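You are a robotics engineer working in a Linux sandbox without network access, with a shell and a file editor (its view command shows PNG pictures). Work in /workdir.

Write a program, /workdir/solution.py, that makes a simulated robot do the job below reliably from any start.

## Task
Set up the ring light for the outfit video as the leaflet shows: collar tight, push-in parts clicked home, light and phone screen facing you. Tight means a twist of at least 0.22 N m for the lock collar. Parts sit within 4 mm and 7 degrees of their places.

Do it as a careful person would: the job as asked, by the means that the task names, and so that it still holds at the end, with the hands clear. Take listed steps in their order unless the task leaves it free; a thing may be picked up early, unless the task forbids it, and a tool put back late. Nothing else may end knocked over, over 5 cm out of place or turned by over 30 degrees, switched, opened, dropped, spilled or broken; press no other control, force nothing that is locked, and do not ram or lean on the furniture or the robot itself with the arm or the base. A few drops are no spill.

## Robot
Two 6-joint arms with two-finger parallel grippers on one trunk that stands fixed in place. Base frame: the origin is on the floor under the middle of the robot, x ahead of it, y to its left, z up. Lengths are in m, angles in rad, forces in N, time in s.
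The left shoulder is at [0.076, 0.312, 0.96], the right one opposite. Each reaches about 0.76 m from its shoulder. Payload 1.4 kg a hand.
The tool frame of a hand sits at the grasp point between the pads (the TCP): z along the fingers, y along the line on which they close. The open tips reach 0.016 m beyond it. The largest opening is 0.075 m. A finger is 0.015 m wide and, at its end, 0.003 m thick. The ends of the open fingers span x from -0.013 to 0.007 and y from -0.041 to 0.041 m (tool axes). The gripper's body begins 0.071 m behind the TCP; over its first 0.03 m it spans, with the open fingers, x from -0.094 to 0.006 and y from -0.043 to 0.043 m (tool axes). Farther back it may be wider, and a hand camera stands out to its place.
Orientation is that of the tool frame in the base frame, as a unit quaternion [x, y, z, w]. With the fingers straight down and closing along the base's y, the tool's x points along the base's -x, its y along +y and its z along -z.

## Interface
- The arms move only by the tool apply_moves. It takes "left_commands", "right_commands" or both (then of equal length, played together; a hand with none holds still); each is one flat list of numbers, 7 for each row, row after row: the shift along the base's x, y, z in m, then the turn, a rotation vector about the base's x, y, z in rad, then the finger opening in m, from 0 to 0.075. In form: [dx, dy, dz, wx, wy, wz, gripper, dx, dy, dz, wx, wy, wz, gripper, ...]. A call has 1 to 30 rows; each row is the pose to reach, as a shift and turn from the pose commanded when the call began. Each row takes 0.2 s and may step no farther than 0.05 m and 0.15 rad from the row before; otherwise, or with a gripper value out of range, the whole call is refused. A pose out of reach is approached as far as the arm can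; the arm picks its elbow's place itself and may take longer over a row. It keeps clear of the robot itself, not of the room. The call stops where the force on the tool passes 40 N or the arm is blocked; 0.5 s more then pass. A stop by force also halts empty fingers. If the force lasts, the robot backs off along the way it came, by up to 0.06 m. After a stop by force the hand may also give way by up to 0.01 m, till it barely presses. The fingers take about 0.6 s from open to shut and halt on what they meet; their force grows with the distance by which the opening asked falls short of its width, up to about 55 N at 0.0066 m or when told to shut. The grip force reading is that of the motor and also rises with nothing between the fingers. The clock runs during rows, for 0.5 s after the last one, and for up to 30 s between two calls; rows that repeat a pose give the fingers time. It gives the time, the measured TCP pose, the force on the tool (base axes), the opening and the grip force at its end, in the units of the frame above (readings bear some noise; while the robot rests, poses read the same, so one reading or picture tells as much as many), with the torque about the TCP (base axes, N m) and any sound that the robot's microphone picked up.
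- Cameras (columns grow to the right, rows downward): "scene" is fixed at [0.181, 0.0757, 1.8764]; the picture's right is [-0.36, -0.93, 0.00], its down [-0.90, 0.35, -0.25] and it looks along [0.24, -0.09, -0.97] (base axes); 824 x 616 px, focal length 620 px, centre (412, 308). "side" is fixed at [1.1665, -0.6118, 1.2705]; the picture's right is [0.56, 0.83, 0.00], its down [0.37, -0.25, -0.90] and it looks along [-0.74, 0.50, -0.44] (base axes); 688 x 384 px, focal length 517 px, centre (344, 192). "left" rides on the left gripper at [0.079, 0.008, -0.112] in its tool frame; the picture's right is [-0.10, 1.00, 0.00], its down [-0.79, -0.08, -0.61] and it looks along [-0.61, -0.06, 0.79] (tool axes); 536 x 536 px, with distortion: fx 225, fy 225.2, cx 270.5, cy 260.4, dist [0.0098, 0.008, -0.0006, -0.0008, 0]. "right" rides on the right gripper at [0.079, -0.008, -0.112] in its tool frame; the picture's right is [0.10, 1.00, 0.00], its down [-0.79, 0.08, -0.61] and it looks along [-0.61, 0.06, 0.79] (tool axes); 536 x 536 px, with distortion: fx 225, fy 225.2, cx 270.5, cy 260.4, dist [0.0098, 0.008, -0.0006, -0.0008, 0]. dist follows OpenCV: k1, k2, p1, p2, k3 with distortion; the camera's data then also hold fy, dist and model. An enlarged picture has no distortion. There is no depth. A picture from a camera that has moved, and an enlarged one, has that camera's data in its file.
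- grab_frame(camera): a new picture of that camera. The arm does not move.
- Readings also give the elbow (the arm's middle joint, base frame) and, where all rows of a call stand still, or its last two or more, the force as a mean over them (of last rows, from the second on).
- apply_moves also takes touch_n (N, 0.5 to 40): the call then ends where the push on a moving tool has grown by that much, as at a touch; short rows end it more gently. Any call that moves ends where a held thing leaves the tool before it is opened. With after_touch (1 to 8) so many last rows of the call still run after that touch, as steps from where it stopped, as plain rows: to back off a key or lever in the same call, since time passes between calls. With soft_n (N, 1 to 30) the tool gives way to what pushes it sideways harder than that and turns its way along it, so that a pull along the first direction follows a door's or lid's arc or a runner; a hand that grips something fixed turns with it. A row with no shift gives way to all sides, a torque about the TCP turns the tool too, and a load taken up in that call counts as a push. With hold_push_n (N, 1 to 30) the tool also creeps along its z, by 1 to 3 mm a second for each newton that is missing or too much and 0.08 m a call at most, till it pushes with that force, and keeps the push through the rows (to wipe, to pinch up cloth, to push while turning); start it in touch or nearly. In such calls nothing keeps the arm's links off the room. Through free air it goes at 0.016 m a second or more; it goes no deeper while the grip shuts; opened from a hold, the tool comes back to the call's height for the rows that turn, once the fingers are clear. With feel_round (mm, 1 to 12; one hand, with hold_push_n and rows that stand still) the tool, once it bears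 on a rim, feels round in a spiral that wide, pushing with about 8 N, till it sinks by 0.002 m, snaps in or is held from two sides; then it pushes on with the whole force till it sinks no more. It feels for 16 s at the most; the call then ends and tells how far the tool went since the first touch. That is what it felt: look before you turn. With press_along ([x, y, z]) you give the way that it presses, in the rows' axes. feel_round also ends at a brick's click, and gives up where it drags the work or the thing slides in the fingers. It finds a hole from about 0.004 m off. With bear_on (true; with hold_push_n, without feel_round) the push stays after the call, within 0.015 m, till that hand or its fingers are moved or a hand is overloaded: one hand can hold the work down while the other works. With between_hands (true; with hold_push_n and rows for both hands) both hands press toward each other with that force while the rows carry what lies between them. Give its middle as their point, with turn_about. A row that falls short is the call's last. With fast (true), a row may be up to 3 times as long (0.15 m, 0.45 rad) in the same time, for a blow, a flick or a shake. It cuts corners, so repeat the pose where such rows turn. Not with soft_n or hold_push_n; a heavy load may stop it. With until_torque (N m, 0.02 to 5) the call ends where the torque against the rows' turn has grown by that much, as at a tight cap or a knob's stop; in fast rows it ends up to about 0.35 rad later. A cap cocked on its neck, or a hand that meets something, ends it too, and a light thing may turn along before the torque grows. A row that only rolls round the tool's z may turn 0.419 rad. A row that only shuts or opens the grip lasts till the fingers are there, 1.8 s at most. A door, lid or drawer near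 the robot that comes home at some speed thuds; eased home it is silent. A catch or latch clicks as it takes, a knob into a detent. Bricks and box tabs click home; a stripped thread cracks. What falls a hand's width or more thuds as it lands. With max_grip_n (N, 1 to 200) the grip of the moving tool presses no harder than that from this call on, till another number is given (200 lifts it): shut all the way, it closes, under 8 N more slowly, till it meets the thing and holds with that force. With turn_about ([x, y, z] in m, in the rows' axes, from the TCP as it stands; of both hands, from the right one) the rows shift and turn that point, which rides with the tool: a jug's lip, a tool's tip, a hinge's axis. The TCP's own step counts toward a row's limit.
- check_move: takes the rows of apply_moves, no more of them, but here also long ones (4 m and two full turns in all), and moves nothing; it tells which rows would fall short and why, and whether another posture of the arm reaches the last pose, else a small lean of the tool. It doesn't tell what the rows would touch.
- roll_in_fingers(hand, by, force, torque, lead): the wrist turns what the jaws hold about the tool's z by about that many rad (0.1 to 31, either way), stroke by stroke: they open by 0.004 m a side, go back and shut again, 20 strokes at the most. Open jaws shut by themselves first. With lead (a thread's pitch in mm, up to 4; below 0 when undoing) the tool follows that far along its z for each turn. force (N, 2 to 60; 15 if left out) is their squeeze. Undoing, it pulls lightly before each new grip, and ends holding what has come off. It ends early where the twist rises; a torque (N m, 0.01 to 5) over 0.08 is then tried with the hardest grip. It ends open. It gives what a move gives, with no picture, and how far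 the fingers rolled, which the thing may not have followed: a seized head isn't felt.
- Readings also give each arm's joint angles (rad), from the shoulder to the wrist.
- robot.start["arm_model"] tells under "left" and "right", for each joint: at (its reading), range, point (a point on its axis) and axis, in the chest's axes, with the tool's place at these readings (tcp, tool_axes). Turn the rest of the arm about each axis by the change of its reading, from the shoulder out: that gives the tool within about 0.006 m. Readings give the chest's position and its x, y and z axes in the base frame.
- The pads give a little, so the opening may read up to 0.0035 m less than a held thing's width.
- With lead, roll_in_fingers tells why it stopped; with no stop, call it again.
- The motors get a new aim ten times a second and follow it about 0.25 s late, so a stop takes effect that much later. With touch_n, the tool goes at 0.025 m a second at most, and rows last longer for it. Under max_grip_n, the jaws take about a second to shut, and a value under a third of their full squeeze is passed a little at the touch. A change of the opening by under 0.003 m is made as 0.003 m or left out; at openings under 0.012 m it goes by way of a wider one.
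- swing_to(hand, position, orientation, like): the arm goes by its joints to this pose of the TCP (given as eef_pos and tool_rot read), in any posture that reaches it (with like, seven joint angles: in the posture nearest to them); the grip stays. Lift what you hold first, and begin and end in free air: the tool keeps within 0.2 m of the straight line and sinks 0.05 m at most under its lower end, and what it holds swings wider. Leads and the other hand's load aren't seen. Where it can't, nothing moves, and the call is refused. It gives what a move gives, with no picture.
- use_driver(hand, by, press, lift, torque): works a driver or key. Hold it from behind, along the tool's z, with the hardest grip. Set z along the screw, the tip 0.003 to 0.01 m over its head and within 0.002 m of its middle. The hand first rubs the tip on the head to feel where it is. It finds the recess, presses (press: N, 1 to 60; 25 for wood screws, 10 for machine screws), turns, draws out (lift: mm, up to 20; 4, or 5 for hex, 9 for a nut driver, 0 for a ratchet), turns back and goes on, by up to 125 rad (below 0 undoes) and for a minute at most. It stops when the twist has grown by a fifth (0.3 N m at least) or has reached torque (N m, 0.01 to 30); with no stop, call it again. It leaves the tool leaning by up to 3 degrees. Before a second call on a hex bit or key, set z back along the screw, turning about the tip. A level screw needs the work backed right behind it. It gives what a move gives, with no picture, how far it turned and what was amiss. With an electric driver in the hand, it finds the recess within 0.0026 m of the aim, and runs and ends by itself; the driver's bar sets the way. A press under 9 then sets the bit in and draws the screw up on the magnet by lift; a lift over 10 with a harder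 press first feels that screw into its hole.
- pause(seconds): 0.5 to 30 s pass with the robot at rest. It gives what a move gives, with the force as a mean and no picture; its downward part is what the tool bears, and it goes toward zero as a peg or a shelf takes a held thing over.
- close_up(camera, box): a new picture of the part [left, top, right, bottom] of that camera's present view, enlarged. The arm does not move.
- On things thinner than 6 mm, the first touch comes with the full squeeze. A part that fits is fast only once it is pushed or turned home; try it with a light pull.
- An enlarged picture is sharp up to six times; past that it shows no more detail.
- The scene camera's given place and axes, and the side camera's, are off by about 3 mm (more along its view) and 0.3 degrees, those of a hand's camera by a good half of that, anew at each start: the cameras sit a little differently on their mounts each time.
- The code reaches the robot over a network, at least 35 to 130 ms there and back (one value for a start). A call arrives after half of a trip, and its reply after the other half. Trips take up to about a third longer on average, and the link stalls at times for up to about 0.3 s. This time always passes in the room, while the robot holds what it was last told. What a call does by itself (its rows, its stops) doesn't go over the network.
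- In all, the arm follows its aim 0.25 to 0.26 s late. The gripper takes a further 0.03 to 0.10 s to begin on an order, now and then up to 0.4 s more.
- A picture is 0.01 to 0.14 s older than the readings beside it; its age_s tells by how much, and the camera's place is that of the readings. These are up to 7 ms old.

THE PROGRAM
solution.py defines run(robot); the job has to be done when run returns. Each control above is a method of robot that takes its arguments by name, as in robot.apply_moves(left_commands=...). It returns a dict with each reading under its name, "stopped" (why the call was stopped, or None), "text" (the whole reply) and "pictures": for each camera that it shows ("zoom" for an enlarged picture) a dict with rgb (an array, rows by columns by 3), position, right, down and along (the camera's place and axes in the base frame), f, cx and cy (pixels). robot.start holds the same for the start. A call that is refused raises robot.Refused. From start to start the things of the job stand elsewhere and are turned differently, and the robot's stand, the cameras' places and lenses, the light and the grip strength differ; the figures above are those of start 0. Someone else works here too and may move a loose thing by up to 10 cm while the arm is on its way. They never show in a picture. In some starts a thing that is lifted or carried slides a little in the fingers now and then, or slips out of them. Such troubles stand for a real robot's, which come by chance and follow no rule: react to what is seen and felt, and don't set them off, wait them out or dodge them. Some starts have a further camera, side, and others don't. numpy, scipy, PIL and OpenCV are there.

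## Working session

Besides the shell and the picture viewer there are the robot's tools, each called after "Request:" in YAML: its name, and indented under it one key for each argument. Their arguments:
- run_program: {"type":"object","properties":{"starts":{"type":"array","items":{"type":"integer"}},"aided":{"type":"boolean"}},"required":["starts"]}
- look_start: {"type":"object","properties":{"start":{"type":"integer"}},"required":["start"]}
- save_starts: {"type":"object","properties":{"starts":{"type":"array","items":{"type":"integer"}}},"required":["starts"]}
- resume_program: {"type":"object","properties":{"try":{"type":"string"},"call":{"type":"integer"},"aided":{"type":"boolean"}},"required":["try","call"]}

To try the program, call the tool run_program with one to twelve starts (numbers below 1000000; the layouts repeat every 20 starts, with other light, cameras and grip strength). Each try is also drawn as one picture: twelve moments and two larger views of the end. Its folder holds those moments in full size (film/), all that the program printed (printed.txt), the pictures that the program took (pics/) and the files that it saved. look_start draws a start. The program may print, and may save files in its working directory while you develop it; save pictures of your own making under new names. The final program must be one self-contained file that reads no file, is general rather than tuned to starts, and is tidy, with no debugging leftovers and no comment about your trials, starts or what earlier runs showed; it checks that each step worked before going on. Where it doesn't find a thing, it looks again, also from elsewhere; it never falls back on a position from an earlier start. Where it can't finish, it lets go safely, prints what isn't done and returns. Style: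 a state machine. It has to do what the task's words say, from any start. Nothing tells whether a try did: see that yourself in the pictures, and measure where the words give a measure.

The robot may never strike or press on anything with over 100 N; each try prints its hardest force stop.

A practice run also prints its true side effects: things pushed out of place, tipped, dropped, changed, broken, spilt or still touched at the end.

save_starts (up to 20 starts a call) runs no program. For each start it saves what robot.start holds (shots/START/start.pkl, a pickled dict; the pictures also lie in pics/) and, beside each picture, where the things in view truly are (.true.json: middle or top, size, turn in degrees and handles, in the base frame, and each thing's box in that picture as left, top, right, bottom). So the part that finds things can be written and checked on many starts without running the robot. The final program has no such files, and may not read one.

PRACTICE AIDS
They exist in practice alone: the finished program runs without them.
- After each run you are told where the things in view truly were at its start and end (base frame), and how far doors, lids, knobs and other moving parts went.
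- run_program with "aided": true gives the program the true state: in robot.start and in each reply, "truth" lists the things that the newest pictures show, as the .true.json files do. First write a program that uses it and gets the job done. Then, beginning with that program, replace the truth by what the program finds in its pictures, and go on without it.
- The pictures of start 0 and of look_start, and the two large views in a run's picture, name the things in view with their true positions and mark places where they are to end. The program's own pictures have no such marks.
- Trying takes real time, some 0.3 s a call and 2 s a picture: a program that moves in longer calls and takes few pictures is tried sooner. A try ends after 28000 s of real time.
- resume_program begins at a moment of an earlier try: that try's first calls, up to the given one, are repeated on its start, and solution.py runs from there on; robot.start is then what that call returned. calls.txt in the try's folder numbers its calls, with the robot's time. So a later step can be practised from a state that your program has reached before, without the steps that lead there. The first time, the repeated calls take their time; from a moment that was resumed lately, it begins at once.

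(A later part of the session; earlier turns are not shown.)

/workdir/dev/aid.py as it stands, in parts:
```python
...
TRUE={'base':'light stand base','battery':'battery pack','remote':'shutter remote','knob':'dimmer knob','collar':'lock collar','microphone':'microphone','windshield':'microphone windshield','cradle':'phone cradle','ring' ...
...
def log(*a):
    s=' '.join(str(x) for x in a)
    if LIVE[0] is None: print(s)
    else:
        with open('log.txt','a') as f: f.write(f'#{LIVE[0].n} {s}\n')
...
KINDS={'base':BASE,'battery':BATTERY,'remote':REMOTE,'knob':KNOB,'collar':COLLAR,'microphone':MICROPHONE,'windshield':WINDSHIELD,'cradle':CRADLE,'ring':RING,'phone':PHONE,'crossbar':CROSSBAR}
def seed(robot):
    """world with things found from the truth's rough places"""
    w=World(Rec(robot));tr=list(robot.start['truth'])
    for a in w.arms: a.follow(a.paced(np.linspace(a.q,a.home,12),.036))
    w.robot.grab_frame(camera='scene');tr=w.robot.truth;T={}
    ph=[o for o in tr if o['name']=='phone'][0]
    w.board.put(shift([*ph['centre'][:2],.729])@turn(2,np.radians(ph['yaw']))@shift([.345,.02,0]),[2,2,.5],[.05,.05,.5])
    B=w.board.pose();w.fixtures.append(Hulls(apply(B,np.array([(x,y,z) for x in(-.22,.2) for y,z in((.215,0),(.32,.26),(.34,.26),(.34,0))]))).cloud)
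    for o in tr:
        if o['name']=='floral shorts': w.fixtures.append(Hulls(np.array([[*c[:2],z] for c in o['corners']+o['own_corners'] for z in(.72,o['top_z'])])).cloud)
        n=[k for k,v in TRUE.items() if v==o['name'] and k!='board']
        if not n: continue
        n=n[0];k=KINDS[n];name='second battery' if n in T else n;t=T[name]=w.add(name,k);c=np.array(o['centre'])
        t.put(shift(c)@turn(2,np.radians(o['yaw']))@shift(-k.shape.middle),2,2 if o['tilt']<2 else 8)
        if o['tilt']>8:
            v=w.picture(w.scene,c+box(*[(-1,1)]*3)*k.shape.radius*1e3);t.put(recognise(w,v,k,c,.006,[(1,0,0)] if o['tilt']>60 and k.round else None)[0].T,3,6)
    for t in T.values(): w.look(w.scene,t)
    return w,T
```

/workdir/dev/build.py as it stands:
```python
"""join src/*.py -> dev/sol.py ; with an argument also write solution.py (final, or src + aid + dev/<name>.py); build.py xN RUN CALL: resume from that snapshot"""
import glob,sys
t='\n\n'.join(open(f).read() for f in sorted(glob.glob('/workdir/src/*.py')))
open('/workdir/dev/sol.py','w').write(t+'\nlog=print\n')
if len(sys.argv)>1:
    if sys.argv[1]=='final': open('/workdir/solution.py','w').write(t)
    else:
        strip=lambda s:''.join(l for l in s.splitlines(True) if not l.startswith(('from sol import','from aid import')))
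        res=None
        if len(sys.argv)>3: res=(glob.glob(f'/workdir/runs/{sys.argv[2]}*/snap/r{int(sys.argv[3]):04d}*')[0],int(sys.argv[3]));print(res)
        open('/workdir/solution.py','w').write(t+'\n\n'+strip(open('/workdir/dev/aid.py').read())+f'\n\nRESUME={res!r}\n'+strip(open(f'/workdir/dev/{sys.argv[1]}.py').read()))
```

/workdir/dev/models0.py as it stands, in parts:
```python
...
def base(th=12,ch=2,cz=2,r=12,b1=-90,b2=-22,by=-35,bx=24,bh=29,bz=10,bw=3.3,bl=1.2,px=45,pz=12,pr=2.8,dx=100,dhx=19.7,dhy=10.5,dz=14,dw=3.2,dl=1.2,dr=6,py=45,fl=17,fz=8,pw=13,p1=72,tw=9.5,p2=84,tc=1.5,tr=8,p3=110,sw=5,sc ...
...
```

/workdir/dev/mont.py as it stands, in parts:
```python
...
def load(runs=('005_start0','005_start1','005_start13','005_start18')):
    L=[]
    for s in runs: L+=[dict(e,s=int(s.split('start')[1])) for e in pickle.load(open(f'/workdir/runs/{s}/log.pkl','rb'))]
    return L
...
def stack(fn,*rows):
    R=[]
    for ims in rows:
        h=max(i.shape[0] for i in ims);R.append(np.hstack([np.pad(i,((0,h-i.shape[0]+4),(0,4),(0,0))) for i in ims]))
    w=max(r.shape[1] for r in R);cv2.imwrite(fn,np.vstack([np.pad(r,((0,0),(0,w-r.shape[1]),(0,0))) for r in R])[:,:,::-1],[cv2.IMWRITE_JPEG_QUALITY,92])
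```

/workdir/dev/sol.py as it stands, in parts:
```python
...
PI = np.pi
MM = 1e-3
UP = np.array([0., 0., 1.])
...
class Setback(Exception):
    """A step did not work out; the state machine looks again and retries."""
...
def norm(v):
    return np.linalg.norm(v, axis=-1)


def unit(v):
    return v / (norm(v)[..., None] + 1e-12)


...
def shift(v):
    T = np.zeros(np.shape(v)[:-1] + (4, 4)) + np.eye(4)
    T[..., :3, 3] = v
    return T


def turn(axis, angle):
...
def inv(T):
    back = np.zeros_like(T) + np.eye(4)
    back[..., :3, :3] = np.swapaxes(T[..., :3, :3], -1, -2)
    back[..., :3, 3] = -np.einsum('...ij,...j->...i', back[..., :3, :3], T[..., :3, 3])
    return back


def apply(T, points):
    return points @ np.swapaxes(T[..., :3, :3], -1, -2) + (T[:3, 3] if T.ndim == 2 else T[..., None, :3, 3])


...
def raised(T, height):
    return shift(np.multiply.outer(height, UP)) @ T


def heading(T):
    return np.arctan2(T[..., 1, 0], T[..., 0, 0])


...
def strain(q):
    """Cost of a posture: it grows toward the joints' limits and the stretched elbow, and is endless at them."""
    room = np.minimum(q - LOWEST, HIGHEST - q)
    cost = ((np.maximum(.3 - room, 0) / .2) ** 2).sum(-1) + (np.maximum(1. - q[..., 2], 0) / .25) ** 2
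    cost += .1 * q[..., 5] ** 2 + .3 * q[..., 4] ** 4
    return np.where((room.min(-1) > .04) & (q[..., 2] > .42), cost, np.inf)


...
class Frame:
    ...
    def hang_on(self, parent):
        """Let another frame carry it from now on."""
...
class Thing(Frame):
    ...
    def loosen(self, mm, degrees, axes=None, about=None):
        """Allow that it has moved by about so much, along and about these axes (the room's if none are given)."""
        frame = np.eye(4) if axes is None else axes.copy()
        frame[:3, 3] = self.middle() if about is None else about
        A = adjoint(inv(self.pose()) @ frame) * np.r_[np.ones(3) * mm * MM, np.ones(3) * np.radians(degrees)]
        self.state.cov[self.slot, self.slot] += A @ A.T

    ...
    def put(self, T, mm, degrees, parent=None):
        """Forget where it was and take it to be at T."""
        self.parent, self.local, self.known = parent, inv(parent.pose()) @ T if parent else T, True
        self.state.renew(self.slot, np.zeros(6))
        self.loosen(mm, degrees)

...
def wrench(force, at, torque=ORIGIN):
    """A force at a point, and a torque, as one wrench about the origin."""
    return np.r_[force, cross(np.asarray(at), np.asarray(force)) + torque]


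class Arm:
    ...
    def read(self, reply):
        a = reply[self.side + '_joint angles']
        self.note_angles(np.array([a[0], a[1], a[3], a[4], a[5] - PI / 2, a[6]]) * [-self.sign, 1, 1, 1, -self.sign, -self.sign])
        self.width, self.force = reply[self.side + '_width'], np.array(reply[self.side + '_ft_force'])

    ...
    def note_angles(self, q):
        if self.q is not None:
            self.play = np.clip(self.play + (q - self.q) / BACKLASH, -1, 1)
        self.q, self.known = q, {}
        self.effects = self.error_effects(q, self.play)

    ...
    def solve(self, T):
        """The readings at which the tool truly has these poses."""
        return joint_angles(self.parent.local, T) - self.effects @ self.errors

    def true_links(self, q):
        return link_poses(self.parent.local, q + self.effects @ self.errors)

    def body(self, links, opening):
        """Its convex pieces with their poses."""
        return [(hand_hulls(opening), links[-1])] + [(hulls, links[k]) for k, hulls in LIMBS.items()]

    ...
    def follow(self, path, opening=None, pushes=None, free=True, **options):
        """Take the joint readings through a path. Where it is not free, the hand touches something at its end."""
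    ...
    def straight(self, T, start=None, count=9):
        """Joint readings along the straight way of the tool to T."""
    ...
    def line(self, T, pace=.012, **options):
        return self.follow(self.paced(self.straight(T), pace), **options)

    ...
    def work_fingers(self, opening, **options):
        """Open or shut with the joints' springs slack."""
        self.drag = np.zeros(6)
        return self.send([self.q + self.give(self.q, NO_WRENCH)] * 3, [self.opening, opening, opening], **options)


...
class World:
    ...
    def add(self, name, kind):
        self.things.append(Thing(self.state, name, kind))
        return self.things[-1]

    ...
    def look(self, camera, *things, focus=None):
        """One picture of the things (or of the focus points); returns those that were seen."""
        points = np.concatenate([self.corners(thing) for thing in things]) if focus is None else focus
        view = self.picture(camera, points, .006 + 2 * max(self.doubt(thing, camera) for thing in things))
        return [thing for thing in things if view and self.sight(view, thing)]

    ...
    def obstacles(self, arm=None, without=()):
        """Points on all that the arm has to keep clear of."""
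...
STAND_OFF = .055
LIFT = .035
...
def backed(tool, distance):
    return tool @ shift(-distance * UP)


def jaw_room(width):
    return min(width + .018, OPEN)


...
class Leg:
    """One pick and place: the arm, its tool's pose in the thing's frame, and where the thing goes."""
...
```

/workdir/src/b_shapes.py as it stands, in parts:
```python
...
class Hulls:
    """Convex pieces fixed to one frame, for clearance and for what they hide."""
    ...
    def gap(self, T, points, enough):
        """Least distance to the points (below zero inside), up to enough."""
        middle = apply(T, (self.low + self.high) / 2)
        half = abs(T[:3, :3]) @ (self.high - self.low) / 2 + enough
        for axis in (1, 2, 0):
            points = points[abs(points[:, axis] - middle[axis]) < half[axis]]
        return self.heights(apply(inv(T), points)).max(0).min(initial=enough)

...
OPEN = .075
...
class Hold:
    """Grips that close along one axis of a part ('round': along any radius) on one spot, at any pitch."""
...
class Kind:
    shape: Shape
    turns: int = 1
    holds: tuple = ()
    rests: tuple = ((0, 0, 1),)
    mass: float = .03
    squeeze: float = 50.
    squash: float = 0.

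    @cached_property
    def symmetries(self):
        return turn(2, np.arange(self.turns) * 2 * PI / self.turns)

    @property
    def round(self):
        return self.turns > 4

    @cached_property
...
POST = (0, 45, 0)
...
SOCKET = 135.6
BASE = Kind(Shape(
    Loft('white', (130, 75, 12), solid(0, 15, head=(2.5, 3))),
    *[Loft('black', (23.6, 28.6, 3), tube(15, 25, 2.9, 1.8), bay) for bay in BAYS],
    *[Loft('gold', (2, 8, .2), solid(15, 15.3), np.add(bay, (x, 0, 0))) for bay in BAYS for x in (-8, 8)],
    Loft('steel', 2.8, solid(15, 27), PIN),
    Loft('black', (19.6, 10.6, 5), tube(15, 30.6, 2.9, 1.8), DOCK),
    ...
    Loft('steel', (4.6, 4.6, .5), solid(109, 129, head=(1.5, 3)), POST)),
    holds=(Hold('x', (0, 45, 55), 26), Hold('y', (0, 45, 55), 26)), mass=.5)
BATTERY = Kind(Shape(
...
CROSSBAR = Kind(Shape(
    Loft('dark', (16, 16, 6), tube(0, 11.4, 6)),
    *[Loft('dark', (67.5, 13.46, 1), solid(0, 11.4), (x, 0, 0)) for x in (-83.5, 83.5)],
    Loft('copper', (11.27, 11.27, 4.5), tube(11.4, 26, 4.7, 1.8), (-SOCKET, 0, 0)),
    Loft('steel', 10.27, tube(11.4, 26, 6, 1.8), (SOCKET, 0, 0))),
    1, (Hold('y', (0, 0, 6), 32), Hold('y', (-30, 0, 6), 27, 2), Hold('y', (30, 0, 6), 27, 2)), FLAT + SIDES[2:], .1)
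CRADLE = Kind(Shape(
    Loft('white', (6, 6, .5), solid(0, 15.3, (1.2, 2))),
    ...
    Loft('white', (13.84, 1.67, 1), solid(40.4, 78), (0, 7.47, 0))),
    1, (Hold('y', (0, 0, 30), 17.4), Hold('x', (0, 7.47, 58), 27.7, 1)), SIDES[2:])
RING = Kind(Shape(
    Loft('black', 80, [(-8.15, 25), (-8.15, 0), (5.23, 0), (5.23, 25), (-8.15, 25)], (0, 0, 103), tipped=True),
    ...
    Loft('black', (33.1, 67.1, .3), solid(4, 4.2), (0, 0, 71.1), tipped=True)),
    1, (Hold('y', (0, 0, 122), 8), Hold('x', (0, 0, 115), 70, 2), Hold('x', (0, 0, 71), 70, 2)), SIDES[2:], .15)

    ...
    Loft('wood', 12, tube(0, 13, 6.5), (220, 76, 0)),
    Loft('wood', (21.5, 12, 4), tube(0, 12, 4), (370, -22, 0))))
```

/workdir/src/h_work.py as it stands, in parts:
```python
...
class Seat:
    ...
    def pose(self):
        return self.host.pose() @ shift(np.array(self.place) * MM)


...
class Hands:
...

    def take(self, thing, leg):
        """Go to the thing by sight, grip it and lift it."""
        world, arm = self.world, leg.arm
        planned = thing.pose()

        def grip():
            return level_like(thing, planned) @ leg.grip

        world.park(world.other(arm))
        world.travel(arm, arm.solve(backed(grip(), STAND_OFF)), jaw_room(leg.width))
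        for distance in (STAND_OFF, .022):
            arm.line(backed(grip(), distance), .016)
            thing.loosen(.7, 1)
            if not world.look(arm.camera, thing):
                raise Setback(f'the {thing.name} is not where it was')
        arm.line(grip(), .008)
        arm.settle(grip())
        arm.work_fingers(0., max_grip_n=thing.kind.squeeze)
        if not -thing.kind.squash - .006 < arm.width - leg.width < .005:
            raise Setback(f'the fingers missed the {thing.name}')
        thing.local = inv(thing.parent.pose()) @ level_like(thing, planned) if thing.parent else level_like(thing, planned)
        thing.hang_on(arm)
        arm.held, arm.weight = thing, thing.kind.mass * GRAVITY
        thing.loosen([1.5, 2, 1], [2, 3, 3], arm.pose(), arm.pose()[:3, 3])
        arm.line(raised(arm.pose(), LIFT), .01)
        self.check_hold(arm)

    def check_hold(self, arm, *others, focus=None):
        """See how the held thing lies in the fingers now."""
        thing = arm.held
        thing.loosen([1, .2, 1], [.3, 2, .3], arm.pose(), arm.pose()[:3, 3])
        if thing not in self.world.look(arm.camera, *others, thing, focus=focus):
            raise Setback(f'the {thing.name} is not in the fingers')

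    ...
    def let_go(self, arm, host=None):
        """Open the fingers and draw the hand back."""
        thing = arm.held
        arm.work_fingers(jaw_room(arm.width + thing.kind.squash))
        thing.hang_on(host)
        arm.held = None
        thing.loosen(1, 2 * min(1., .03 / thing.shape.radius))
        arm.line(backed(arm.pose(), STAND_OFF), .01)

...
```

```bash
cd /workdir; cut -c1-190 runs/010_start0/log.txt
```

```text
#1   move left 10 seed run at [ 238.  463. 1116.] short [-0.2  2.  -0.2] 1.0deg F [1. 1. 1.] w74.9
#2   move right 11 seed run at [ 237. -464. 1117.] short [ 0.2 -1.5 -1.8] 0.3deg F [ 1.  2. -2.] w74.9
#6   scene base ok  q0.74 s1 n629 moved [6.4 6.1 5.2] 0.6deg err [0.5 0.5 0.5] cpu0.2
#7   scene remote ok  q0.68 s0 n249 moved [ 1.3  0.5 -0.9] 0.8deg err [ 0.5  0.3 -0.1] cpu0.1
#8   scene crossbar ok  q0.66 s2 n635 moved [ 0.4  0.7 -3.7] 11.5deg err [-0.1  0.6 -1.3] cpu0.3
#9   scene phone ok  q0.58 s0 n680 moved [ 0.2  0.6 -1.6] 0.5deg err [ 0.   0.4 -0.5] cpu0.3
#10   scene battery ok  q0.74 s1 n680 moved [-0.1  0.   3. ] 0.7deg err [ 0.1 -0.1  1. ] cpu0.0
#11   scene second battery ok  q0.74 s1 n680 moved [-0.2  0.4  3. ] 0.6deg err [0.1 0.  1. ] cpu0.0
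#12   scene knob ok  q0.77 s0 n118 moved [ 0.3  0.7 -0.5] 0.2deg err [ 0.2  0.6 -0.3] cpu0.0
#13   scene collar ok  q0.60 s0 n361 moved [-0.1  0.3 -0.5] 0.3deg err [-0.1  0.3 -0.3] cpu0.1
#14   scene ring ok  q0.71 s0 n506 moved [ 0.6  0.1 -0.9] 1.3deg err [ 0.4  0.1 -0.4] cpu0.1
#15   scene cradle ok  q0.68 s1 n518 moved [-0.4 -0.  -3.1] 0.7deg err [-0.7 -0.1 -1.4] cpu0.2
#16   scene microphone ok  q0.65 s5 n228 moved [-7.9 -6.1 -2.2] 0.5deg err [0.3 0.  0.5] cpu0.1
#17   scene windshield ok  q0.69 s3 n246 moved [-3.9 -6.2 -0.4] 2.8deg err [ 0.8  1.3 -0.1] cpu0.2
#18   move left 22 travel calibrate at [454.  45. 973.] short [ 6.4 -3.4  6.4] 1.7deg F [-2.  2. -1.] w74.9
#19   left base ok  q0.66 s2 n623 moved [ -5.5 -20.4  11.4] 5.6deg err [0.2 0.7 1.4] cpu0.3
#20   move left 17 travel calibrate at [546.  81. 933.] short [-8.9  1.3 -9.7] 1.8deg F [-4.  1. -0.] w74.9
#21   left base ok  q0.68 s1 n512 moved [ 2.5  1.9 -3.4] 0.5deg err [0.2 0.7 1.5] cpu0.1
#23   move left 26 travel calibrate at [494. -40. 892.] short [-4.8  0.1 -1.3] 1.5deg F [ 1. -0.  1.] w74.9
#24   left base ok  q0.67 s2 n413 moved [-5.2 -0.8 -2.6] 0.8deg err [0.2 0.7 1.5] cpu0.1
#25   move left 23 travel park at [ 241.  454. 1118.] short [-6.6  1.1 -5.6] 1.7deg F [ 2. -1.  2.] w74.9
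#26   move right 22 travel calibrate at [457. -41. 974.] short [ 3.  -0.2  3.9] 0.8deg F [4. 2. 2.] w74.9
#27   right base ok  q0.68 s1 n549 moved [ -1.9  -5.1 -10.1] 2.1deg err [0.3 0.6 1.5] cpu0.3
#28   move right 14 travel calibrate at [539. -84. 925.] short [-2.7  1.7 -2.2] 0.3deg F [-5.  1. -1.] w74.9
#29   right base ok  q0.67 s1 n537 moved [-2.6  2.4 -0.5] 0.5deg err [0.3 0.6 1.5] cpu0.1
#31   move right 26 travel calibrate at [493.  42. 891.] short [-4.8  0.8 -1.2] 0.3deg F [-3. -8.  1.] w74.9
#32   right base ok  q0.71 s1 n427 moved [-3.   0.5  0.2] 0.3deg err [0.3 0.6 1.5] cpu0.1
#33   move right 23 travel park at [ 237. -469. 1125.] short [-3.4  1.7 -3.8] 0.9deg F [2. 0. 2.] w74.9
#33 left [  0.    -0.    -0.    -0.    -0.    -0.    -1.01   0.12   1.34  55.96 -65.34 -58.72  -2.16   0.01  -0.02   0.05  -0.88  -0.74   1.31   1.     6.17]
#33 right [ -0.     0.    -0.    -0.    -0.     0.     1.02  -2.66  -0.63 -21.13   5.36 -19.57  -1.94  -0.04   0.11  -0.11  -1.14  -0.71   0.93   0.67   6.78]
#33 PLAN base left legs 1 price 1.4 w 0.026000000000000002 tilt 40 -> 40 cpu0.1
#33 [[-0.   -1.    0.    0.  ]
 [-0.77 -0.    0.64  0.04]
 [-0.64  0.   -0.77  0.06]
 [ 0.    0.    0.    1.  ]]
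#35   move left 23 travel take at [558.   2. 827.] short [-5.3  1.7 -6.2] 1.4deg F [-6.  4.  1.] w43.9
#36   move left 3 line take at [552.   3. 821.] short [ 1.8 -2.2  6.4] 0.9deg F [-2.  2. -1.] w43.9
#37   left base ok  q0.72 s0 n576 moved [-0.   0.5 -0.5] 0.3deg err [0.3 0.6 1.5] cpu0.1
#38   move left 4 line take at [579.  -3. 810.] short [-5.6  2.1 -8.3] 1.7deg F [ 0. -1. -0.] w43.9
#39   left base ok  q0.71 s0 n419 moved [ 0.2  1.2 -1. ] 0.1deg err [0.4 0.8 1.3] cpu0.1
#40   move left 6 line take at [588.   2. 785.] short [ 0.7 -0.7 -0.1] 0.3deg F [-5.  3.  1.] w43.9
#41   move left 2 settle take at [590.   0. 785.] short [-0.5  1.4 -0.3] 0.1deg F [-2.  2. -0.] w43.9
#42   move left 2 settle take at [587.   2. 781.] short [2.2 0.  4.2] 0.5deg F [ 6. -5. -2.] w43.9
#43   move left 2 settle take at [587.   3. 781.] short [ 1.4 -2.8  4.1] 0.7deg F [-1.  1. -2.] w43.9
#45   move left 6 line take at [583.   3. 796.] short [ 4.1 -0.4 20. ] 1.4deg F [  3.  -2. -10.] w30.4
#46   left base ok  q0.72 s2 n461 moved [-2.9 -0.1 -5.2] 6.8deg err [1.3 1.1 5.5] cpu0.2
#46 in hand [  -0.68   -0.8    -3.86 -127.46   10.25   -6.86] tilt [-0.1 -0.   1. ] [0.55 0.   0.74]
#47   move left 4 line run at [570.  11. 796.] short [12.7 -7.3 19.4] 3.8deg F [  0.   0. -15.] w30.4
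#48 [-0.3, 1.1, -15.1] [-0.14, -0.65, 0.09]
#49   left base ok  q0.73 s0 n426 moved [-0.4 -0.  -0.8] 0.9deg err [1.5 0.  6.2] cpu0.1
#49 tilt [-0.05 -0.03  1.  ] [0.53 0.01 0.74]
#50   move left 3 line run at [569.  11. 786.] short [ 1.4 -0.2 -0.3] 0.7deg F [ 6. -3. -8.] w30.4
#51 [6.8, -2.8, -7.0] [-0.07, 0.03, 0.09]
#52   left base ok  q0.72 s5 n429 moved [0.9 0.7 1.1] 2.1deg err [ 0.  -1.9  3.3] cpu0.1
#52 tilt [-0.02 -0.01  1.  ] [0.53 0.01 0.73]
#53   move left 6 travel set_down at [499. -31. 799.] short [10.1 -6.5 16.4] 3.7deg F [  9.  -7. -14.] w30.4
#54   left base ok  q0.73 s9 n420 moved [-1.4  1.3 -3.1] 3.5deg err [3.4 0.2 7. ] cpu0.2
#55   move left 4 line set_down at [501. -35. 788.] short [ 6.1 -5.5  0.8] 2.1deg F [-10.   8. -11.] w30.4
#56   move left 7 line set_down at [501. -36. 787.] short [ 6.4 -5.  -9.5] 1.7deg F [-5.  4. -6.] w30.4
#58   move left 8 line let_go at [489. -45. 891.] short [ -4.9   2.1 -20.5] 2.1deg F [ 5. -5. -0.] w48.2
#59   left base BAD q0.43 s27 n408 moved [-15.7   9.2 -29.9] 4.1deg err [13.5 -9.8 42. ] cpu0.4
```

View /workdir/runs/010_start0/film.png

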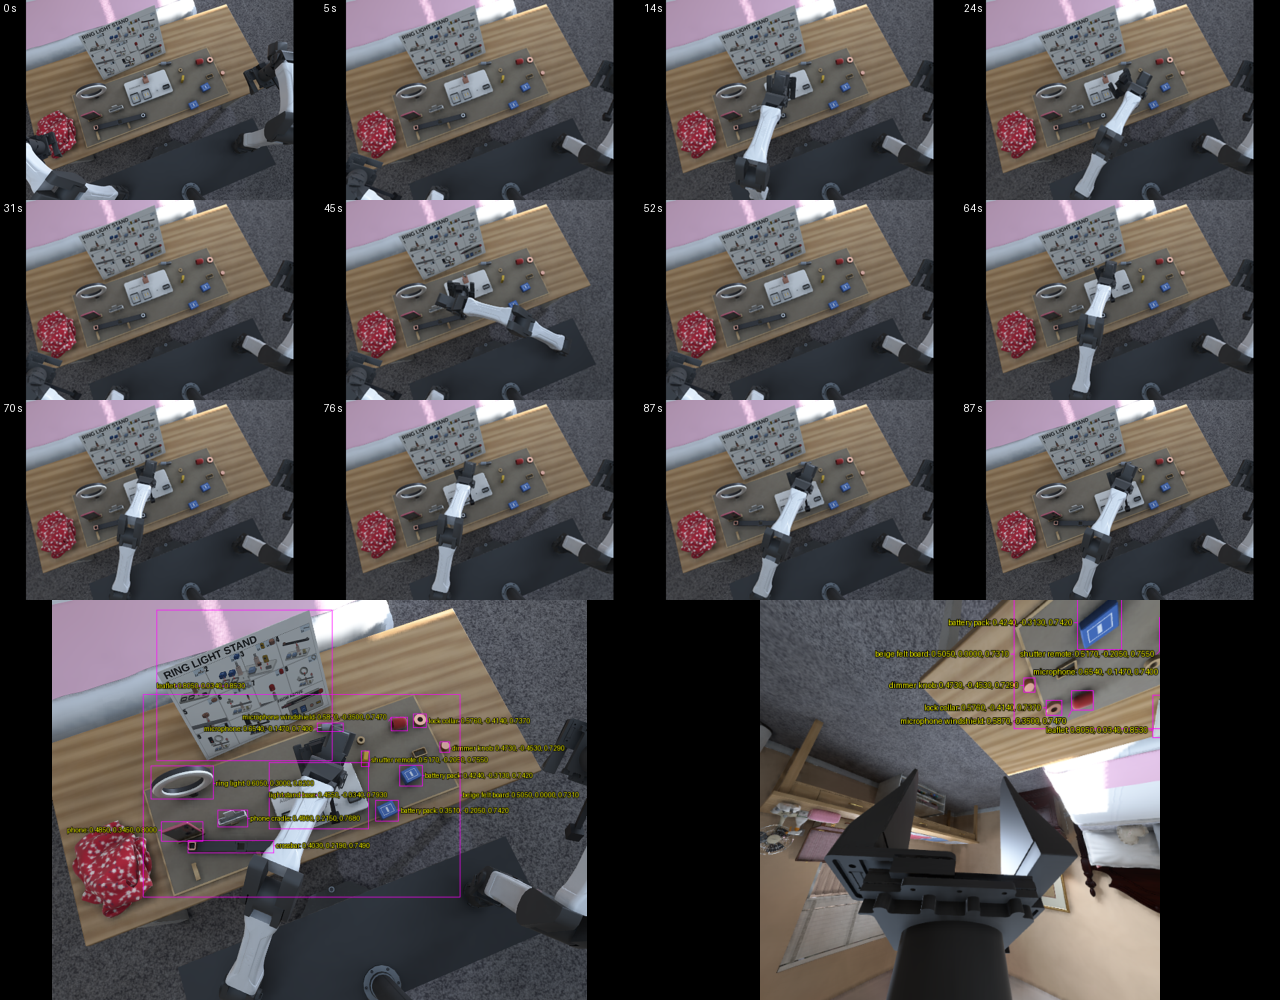

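```bash
cd /workdir
cd dev; python - <<'E'
import json,numpy as np
for s in range(20):
    t=json.load(open(f'/workdir/shots/{s}/pics/000_scene.true.json'))['things']
    b=[o for o in t if o['name']=='beige felt board']
    if b: c=np.array(b[0]['centre'][:2]);a=np.radians(b[0]['yaw'])
    else:
        p=[o for o in t if o['name'] in('phone','ring light')][0];a=np.radians(p['yaw']);R=np.array([[np.cos(a),-np.sin(a)],[np.sin(a),np.cos(a)]]);c=np.array(p['centre'][:2])+R@([.345,.02] if p['name']=='phone' else [.3,-.1])
    R=np.array([[np.cos(a),-np.sin(a)],[np.sin(a),np.cos(a)]]);out=f'{s} board {c.round(3)} '
    for o in t:
        p=(np.array(o['centre'][:2])-c)@R*1e3
        if o['name']=='light stand base': out+=f" BASE {p.round()} {(o['yaw']-np.degrees(a)+180)%360-180:.0f} z{o['centre'][2]} t{o['tilt']}"
        elif o['name'] in('battery pack','lock collar','dimmer knob','shutter remote') and (abs(abs(p[0])-437)<12 or abs(abs(p[1])-162)<12): out+=f" | {o['name'][:4]} {p.round()} z{o['centre'][2]} t{o['tilt']}"
    print(out)
E
```

```text
0 board [0.505 0.   ]  BASE [ 0. 40.] 0 z0.793 t0 | batt [ 205. -154.] z0.742 t0
1 board [ 0.503 -0.113]  BASE [ 63. -35.] -99 z0.793 t0 | batt [ 375. -159.] z0.742 t0
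2 board [ 0.517 -0.039]  BASE [-14.  50.] 177 z0.793 t0 | lock [444.  15.] z0.736 t28
3 board [ 0.498 -0.085]  BASE [ 59. -37.] -101 z0.793 t0 | batt [ 268. -172.] z0.74 t22
4 board [0.455 0.   ]  BASE [ 0. 40.] 0 z0.793 t0
5 board [ 0.545 -0.148]  BASE [ 0. 40.] 0 z0.793 t0
6 board [ 0.505 -0.15 ]  BASE [ 0. 40.] 0 z0.793 t0
7 board [0.546 0.005]  BASE [ -3. -32.] 115 z0.793 t0 | dimm [ 175. -158.] z0.738 t0
8 board [0.5   0.005]  BASE [ 0. 40.] 0 z0.793 t0 | shut [260. 158.] z0.755 t0
9 board [ 0.489 -0.005]  BASE [-68.  61.] 91 z0.792 t1
10 board [ 0.505 -0.05 ]  BASE [ 0. 40.] 0 z0.793 t0
11 board [0.505 0.   ]  BASE [62.  1.] 72 z0.793 t0
12 board [ 0.517 -0.082]  BASE [ 32. -28.] 88 z0.793 t0 | shut [367. 151.] z0.755 t0
13 board [0.461 0.009]  BASE [64. 39.] 97 z0.793 t0 | lock [ 131. -154.] z0.737 t0
14 board [0.515 0.047]  BASE [68.  2.] 84 z0.793 t0
15 board [ 0.456 -0.065]  BASE [-0. 40.] 0 z0.793 t0 | batt [210. 152.] z0.742 t0 | batt [426. -36.] z0.742 t0
16 board [0.458 0.008]  BASE [-47.  48.] -84 z0.793 t0
17 board [ 0.555 -0.05 ]  BASE [ -7. -63.] -88 z0.792 t1 | lock [216. 170.] z0.735 t25
18 board [ 0.495 -0.096]  BASE [ 1. 40.] 0 z0.793 t0
19 board [0.505 0.   ]  BASE [-12.  18.] 97 z0.793 t0 | batt [132. 152.] z0.742 t0 | dimm [ 299. -150.] z0.738 t0
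```

```bash
cd /workdir; cat > src/i_slide.py <<'E'
# ---------------------------------------------------------------------------------------------------------------------
# The base is too heavy to lift, so it is slid and turned by its post. Its places are (x, y, yaw) on the board.

PLATE = np.array([.13, .075])
SWEEP_ROOM = .016
WORK_ROOM = .022
SLIDE_LIFT = 6.
SLIDE_FRICTION = 7.
FRICTION_RADIUS = .12


def on_board(world, places):
    return world.board.pose() @ shift(places * [1, 1, 0]) @ turn(2, places[..., 2])


def board_place(world, T):
    local = inv(world.board.pose()) @ T
    return np.r_[local[:2, 3], heading(local)]


def stretch(way):
    """How far a change of place takes the plate's rim."""
    return norm(way[..., :2]) + FRICTION_RADIUS * abs(way[..., 2])


def course_through(*places, spacing=.012):
    legs = [np.linspace(a, b, int(stretch(b - a) / spacing) + 2)[1:] for a, b in zip(places, places[1:]) if stretch(b - a) > MM]
    return np.concatenate([[places[0]], *legs])


def plate_gaps(places, points):
    """Distances of points on the board from the plate, at each of its places."""
    away = points[:, :2] - places[:, None, :2]
    c, s = np.cos(places[:, 2:]), np.sin(places[:, 2:])
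    local = np.stack([c * away[..., 0] + s * away[..., 1], c * away[..., 1] - s * away[..., 0]], -1)
    return norm((abs(local) - PLATE + .012).clip(0)) - .012


def working_cost(world, places):
    """How awkward the arms will find a base that stands at these places."""
    T = on_board(world, places)
    post, socket = (apply(T, np.array([[x, POST[1], 0]]) * MM)[:, 0, :2] for x in (0, -SOCKET))
    reaches = np.c_[norm(post - world.right.shoulder[:2]) - .45, norm(socket - world.left.shoulder[:2]) - .52,
                    norm(post - world.left.shoulder[:2]) - .61].clip(0)
    return reaches @ [25, 15, 25] + reaches ** 2 @ [250, 100, 250]


def slide_plan(world, base):
    """The cheapest course that brings the base round to the front and within easy reach, and the things in its way."""
    start, back = board_place(world, base.pose()), inv(world.board.pose())
    others = [thing for thing in world.things if thing.known and thing is not base and thing.parent is not base]
    outlines = []
    for thing in others:
        points = apply(back @ thing.pose(), thing.shape.cloud)
        points = points[points[:, 2] > .003]
        outlines.append(points[np.unique(np.round(points[:, :2] / .008), axis=0, return_index=True)[1]])
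    points, firsts = np.concatenate(outlines), np.cumsum([0] + [len(outline) for outline in outlines[:-1]])
    prices = np.array([{CROSSBAR: 3.}.get(thing.kind, 1.5 if thing.kind.loose else 1e3) for thing in others])
    leeway = plate_gaps(start[None], points)[0] - .003

    def met(places, room):
        return np.logical_or.reduceat((plate_gaps(places, points) < np.minimum(room, leeway)).any(0), firsts)

    def swept(a, b):
        return met(course_through(a, b, spacing=.025), SWEEP_ROOM)

    def grid(xs, ys):
        return np.array([(x, y, 0) for x in xs for y in ys]) * MM

    goals = np.r_[grid(range(10, 200, 15), range(-85, 50, 15)), [np.clip(start * [1, 1, 0], [0, -.095, 0], [.2, .06, 0])]]
    crowding = np.logical_or.reduceat(plate_gaps(goals, points) < WORK_ROOM * (goals != goals[-1]).any(1)[:, None] * .3
                                      + WORK_ROOM * .7, firsts, 1)
    goal_costs = working_cost(world, goals)
    likely = np.argsort(goal_costs + crowding @ prices)[:40]
    pivots = [start * [1, 1, 0]] + list(grid(range(-10, 141, 25), range(-50, 41, 15)) if abs(start[2]) > .15 else [])
    offers = []
    for pivot, yaw in itertools.product(pivots, (start[2], start[2] - np.sign(start[2]) * 2 * PI)):
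        if abs(yaw) < 4:
            first, turned = np.r_[start[:2], yaw], np.r_[pivot[:2], yaw]
            before = swept(first, turned) | swept(turned, pivot)
            toll = 2 * (stretch(turned - first) + stretch(pivot - turned)) + .2 * abs(yaw) * working_cost(world, pivot[None])[0]
            if before @ prices < 1e3:
                offers += [(toll + 2 * stretch(goals[k] - pivot) + goal_costs[k], before | crowding[k], (first, turned, pivot, goals[k]))
                           for k in likely]
    best = np.inf, None, None
    for cost, hit, places in sorted(offers, key=lambda offer: offer[0] + offer[1] @ prices):
        if cost + hit @ prices >= best[0]:
            break
        hit = hit | swept(*places[2:])
        best = min(best, (cost + hit @ prices, hit, places), key=lambda offer: offer[0])
    if best[0] > 1e3:
        raise Setback('the base is hemmed in')
    return course_through(*best[2]), [thing for thing, hit in zip(others, best[1]) if hit]


def slide_grip(world, base, course):
    """The arm and grip that take the base farthest along its course, and how many places of it they cover."""
    grips, widths, _ = base.kind.grips
    tools = on_board(world, course)[:, None] @ grips
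    cloud, offers = world.obstacles(without=[base]), []
    for arm in world.arms:
        strains = strain(arm.solve(tools))
        strains[0] = np.maximum(strains[0], strain(arm.solve(backed(tools[0], STAND_OFF))))
        strains[:, tools[0, :, 2, 2] > 0] = np.inf
        covered = np.logical_and.accumulate(strains < 4.5)
        for k in np.flatnonzero(covered[1]):
            count = covered[:, k].sum()
            offers.append((strains[:count, k].mean() + 2 * tools[0, k, 2, 2] - count - 8 * (count == len(course)), arm, k, count))
    found = []
    for cost, arm, k, count in sorted(offers, key=lambda offer: offer[0]):
        if found and cost > min(offer[0] for offer in found):
            break

        def clear(T, opening=widths[k]):
            return world.gap(arm.body(arm.true_links(arm.solve(T)), opening), cloud) > .012

        if clear(backed(tools[0, k], STAND_OFF), OPEN):
            cut = next((n for n in range(count) if not clear(tools[n, k])), count)
            while cut > 1 and not (np.isfinite(strain(arm.solve(backed(tools[cut - 1, k], STAND_OFF))))
                                   and clear(backed(tools[cut - 1, k], STAND_OFF), OPEN)):
                cut -= 1
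            if cut > 1:
                found.append((cost + count - cut + 8 * (cut < count == len(course)), Leg(arm, grips[k], widths[k], 0), cut))
    if not found:
        raise Setback('no grip can slide the base')
    return min(found, key=lambda offer: offer[0])[1:]


def slide(hands, base, leg, course):
    """Drag the base through the course, a stretch at a time, easing its weight and allowing for friction."""
    world, arm = hands.world, leg.arm
    hands.grip(base, leg)
    lag = np.zeros(3)
    for part in np.array_split(np.arange(1, len(course)), -(-len(course) // 7)):
        places = np.r_[course[part[0] - 1:part[-1] + 1], course[part[-1:]]]
        ways = np.diff(places, axis=0)
        ways[-1] = ways[-2]
        places = places[1:] + np.outer(np.linspace(0, 1, len(places))[1:], lag)
        pushes = []
        for T, way in zip(on_board(world, places), unit(ways * [1, 1, FRICTION_RADIUS]) * SLIDE_FRICTION):
            pushes.append(wrench(world.board.pose()[:3, :2] @ way[:2], T[:3, 3], way[2] * FRICTION_RADIUS * UP)
                          + wrench(SLIDE_LIFT * UP, (T @ leg.grip)[:3, 3]))
        path = arm.solve(on_board(world, places) @ leg.grip)
        if not np.isfinite(strain(path)).all() or arm.follow(path, pushes=pushes, free=False):
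            break
        base.loosen(3, 4, about=arm.pose()[:3, 3])
        hands.check_hold(arm)
        miss = course[part[-1]] - board_place(world, base.pose())
        miss[2] = (miss[2] + PI) % (2 * PI) - PI
        log('SLIDE miss', miss * 1e3, 'tilt', base.pose()[:3, 2], 'z', base.pose()[2, 3])
        if norm(miss[:2]) > .025:
            break
        lag = (lag + .7 * miss).clip([-.02, -.02, -.25], [.02, .02, .25])
    arm.follow(arm.straight(on_board(world, board_place(world, base.pose())) @ leg.grip, count=3), free=False)
    hands.let_go(arm)
    base.put(on_board(world, board_place(world, base.pose())), [6, 6, .7], [.4, .4, 3])
    if not world.look(arm.camera, base):
        raise Setback('the base is not where it was slid to')
E
python - <<'E'
def sub(fn,a,b):
    t=open(fn).read(); assert a in t,(fn,a); open(fn,'w').write(t.replace(a,b,1))
f='/workdir/src/b_shapes.py'
sub(f,"holds=(Hold('x', (0, 45, 55), 26), Hold('y', (0, 45, 55), 26)), mass=.5)","holds=(Hold('x', (0, 45, 55), 29), Hold('y', (0, 45, 55), 29)), mass=0.)")
sub(f,"    squash: float = 0.\n","    squash: float = 0.\n    loose: bool = True\n")
sub(f,"SIDES[2:])\nRING","SIDES[2:], loose=False)\nRING")
sub(f,"SIDES[2:], .1)\nPHONE","SIDES[2:], .1, loose=False)\nPHONE")
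sub(f,"SIDES[2:], .15)","SIDES[2:], .15, loose=False)")
sub(f,"(370, -22, 0))))","(370, -22, 0))), loose=False)")
f='/workdir/src/h_work.py'
sub(f,'''    def take(self, thing, leg):
        """Go to the thing by sight, grip it and lift it."""''','''    def grip(self, thing, leg):
        """Go to the thing by sight and grip it."""''')
sub(f,'''arm.pose()[:3, 3])
        arm.line(raised(arm.pose(), LIFT), .01)
        self.check_hold(arm)
''','''arm.pose()[:3, 3])

    def take(self, thing, leg):
        self.grip(thing, leg)
        leg.arm.line(raised(leg.arm.pose(), LIFT), .01)
        self.check_hold(leg.arm)
''')
sub(f,'''        arm.work_fingers(jaw_room(arm.width + thing.kind.squash))
        thing.hang_on(host)
        arm.held = None
''','''        thing.hang_on(host)
        arm.held = None
        arm.work_fingers(jaw_room(arm.width + thing.kind.squash))
''')
E
cd dev; cat > off.py <<'E'
"""offline world from the truth files (no robot)"""
from aid import *
import json
class Stub:
    def __init__(s,n): s.start=pickle.load(open(f'/workdir/shots/{n}/start.pkl','rb'));s.n=0
def truths(n):
    out=[]
    for cam in ('scene','side','left','right'):
        fn=f'/workdir/shots/{n}/pics/000_{cam}.true.json'
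        if os.path.exists(fn): out+=[o for o in json.load(open(fn))['things'] if not any(o['name']==p['name'] and norm(np.subtract(o['centre'],p['centre']))<.01 for p in out)]
    return out
def offline(n):
    w=World(Stub(n));tr=truths(n);T={}
    for a in w.arms: a.note_angles(a.home.copy())
    b=[o for o in tr if o['name']=='beige felt board'][0];w.board.put(shift([*b['centre'][:2],.729])@turn(2,np.radians(b['yaw'])),1,.1);B=w.board.pose()
    for o in tr:
        if o['name']=='floral shorts': w.fixtures.append(Hulls(np.array([[*c[:2],z] for c in o['corners']+o['own_corners'] for z in(.72,o['top_z'])])).cloud)
        if o['name']=='leaflet': w.fixtures.append(Hulls(apply(shift([*o['centre'][:2],.72])@turn(2,np.radians(o['yaw'])),np.array([(x,y,z) for x in(-.2,.2) for y,z in((-.085,0),(.02,.26),(.04,.26),(.085,0))]))).cloud)
        m=[k for k,v in TRUE.items() if v==o['name'] and k!='board']
        if not m: continue
        m=m[0];k=KINDS[m];name='second battery' if m in T else m;t=T[name]=w.add(name,k);R=turn(2,np.radians(o['yaw']))
        if o['tilt']>50: R=R@turn(0,PI/2)
        t.put(shift(o['centre'])@R@shift(-k.shape.middle),1,1)
    for name,p in (('ring',(-.3,.1,0)),('phone',(-.345,-.02,0)),('cradle',(-.215,-.02,0))):
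        if name not in T: T[name]=w.add(name,KINDS[name]);T[name].put(B@shift(p),1,1)
    return w,T
E
python build.py; cat > t5.py <<'E'
from off import *
for n in range(20):
    w,T=offline(n);base=T['base'];t=time.process_time();out=f'{n} '
    try:
        course,block=slide_plan(w,base);out+=f'{course[0]*[1e3,1e3,57]} -> {course[-1]*1e3} n{len(course)} cost {working_cost(w,course[-1:])} move {[b.name for b in block]} cpu{time.process_time()-t:.1f}'
        for b in block: b.known=False
        while len(course)>1:
            leg,cut=slide_grip(w,base,course);out+=f' | {leg.arm.side} {cut} tilt{np.degrees(np.arccos(-leg.grip[2,2])):.0f}';course=course[cut-1:];base.put(on_board(w,course[0]),1,1)
    except Setback as e: out+=str(e)
    print(out,'cpu%.1f'%(time.process_time()-t),len(T))
E
OMP_NUM_THREADS=1 python t5.py
```

```text
Traceback (most recent call last):
  File "/workdir/dev/t5.py", line 3, in <module>
    w,T=offline(n);base=T['base'];t=time.process_time();out=f'{n} '
        ~~~~~~~^^^
  File "/workdir/dev/off.py", line 15, in offline
    b=[o for o in tr if o['name']=='beige felt board'][0];w.board.put(shift([*b['centre'][:2],.729])@turn(2,np.radians(b['yaw'])),1,.1);B=w.board.pose()
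      ~~~~~~~~~~~~~~~~~~~~~~~~~~~~~~~~~~~~~~~~~~~~~~~~^^^
IndexError: list index out of range
```

```bash
cd /workdir/dev; python - <<'E'
t=open('off.py').read()
a="    b=[o for o in tr if o['name']=='beige felt board'][0];w.board.put(shift([*b['centre'][:2],.729])@turn(2,np.radians(b['yaw'])),1,.1);B=w.board.pose()\n"
b="""    b=[o for o in tr if o['name'] in('phone','ring light')][0];w.board.put(shift([*b['centre'][:2],.729])@turn(2,np.radians(b['yaw']))@shift([.345,.02,0] if b['name']=='phone' else [.3,-.1,0]),1,.1);B=w.board.pose()
    if not any(o['name']=='leaflet' for o in tr): tr.append(dict(name='leaflet',centre=apply(B,np.array([-.02,.3,0])),yaw=b['yaw']))
"""
assert a in t; open('off.py','w').write(t.replace(a,b))
E
OMP_NUM_THREADS=1 python t5.py
```

```text
0 [ 0. 40.  0.] -> [130. -70.   0.] n16 cost [0.08] move ['remote', 'battery'] cpu0.1 | right 16 tilt40 cpu0.2 12
1 [ 63.76 -37.14 -98.49] -> [ 25. -70.   0.] n26 cost [0.01] move [] cpu0.0 | right 26 tilt10 cpu0.1 12
2 [-13.23  50.46 176.09] -> [ 40. -85.   0.] n45 cost [0.65] move ['crossbar'] cpu0.1 | right 33 tilt30 | right 13 tilt20 cpu0.2 12
3 [  58.78  -36.05 -100.48] -> [ 40. -70.   0.] n23 cost [0.] move ['crossbar'] cpu0.0 | right 23 tilt10 cpu0.1 12
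4 [ 0. 40.  0.] -> [ 70. -55.   0.] n11 cost [0.] move ['crossbar'] cpu0.0 | right 11 tilt30 cpu0.0 12
5 [ 0. 40.  0.] -> [ 10. -85.   0.] n12 cost [1.96] move ['remote', 'crossbar', 'battery', 'microphone'] cpu0.0 | right 12 tilt30 cpu0.0 12
6 [ 0. 40.  0.] -> [ 10. -85.   0.] n12 cost [0.07] move ['knob'] cpu0.0 | right 12 tilt20 cpu0.0 12
7 [ -4.   -31.   114.41] -> [115. -85.   0.] n34 cost [1.17] move ['battery', 'knob'] cpu0.0 | left 34 tilt50 cpu0.1 12
8 [ 0.04 38.03  0.  ] -> [130. -70.   0.] n16 cost [0.01] move ['battery'] cpu0.0 | right 16 tilt40 cpu0.0 12
9 [-68.    63.    90.53] -> [100. -70.   0.] n36 cost [0.] move ['battery', 'collar'] cpu0.0 | left 36 tilt30 cpu0.1 12
10 [ 0. 40.  0.] -> [ 25. -85.   0.] n12 cost [0.38] move ['crossbar', 'knob'] cpu0.0 | right 12 tilt30 cpu0.0 12
11 [62.    1.   71.63] -> [ 40. -85.   0.] n22 cost [1.03] move [] cpu0.0 | right 22 tilt20 cpu0.0 12
12 [ 30.89 -29.56  87.55] -> [ 55. -85.   0.] n23 cost [0.] move ['second battery', 'knob'] cpu0.0 | right 23 tilt10 cpu0.1 12
13 [64.47 35.65 96.5 ] -> [ 55. -85.   0.] n30 cost [0.] move ['collar'] cpu0.0 | left 30 tilt20 cpu0.1 12
14 [68.47  2.44 83.57] -> [ 85. -85.   0.] n25 cost [1.37] move [] cpu0.0 | right 25 tilt30 cpu0.0 12
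15 [ 0.13 41.99 -0.  ] -> [55.  5.  0.] n7 cost [1.1] move [] cpu0.0 | right 7 tilt20 cpu0.0 12
16 [-46.53  45.62 -83.57] -> [ 40. -85.   0.] n30 cost [0.] move ['battery'] cpu0.0 | right 30 tilt20 cpu0.1 12
17 [ -7.   -63.   -87.55] -> [ 55. -85.   0.] n26 cost [1.77] move ['second battery'] cpu0.0 | right 26 tilt20 cpu0.0 12
18 [ 0.08 38.99 -0.  ] -> [ 25. -70.   0.] n11 cost [0.] move ['crossbar', 'microphone', 'windshield'] cpu0.0 | right 11 tilt30 cpu0.0 12
19 [-12.   18.   96.5] -> [130. -70.   0.] n33 cost [0.08] move ['windshield'] cpu0.0 | right 33 tilt40 cpu0.1 12
```

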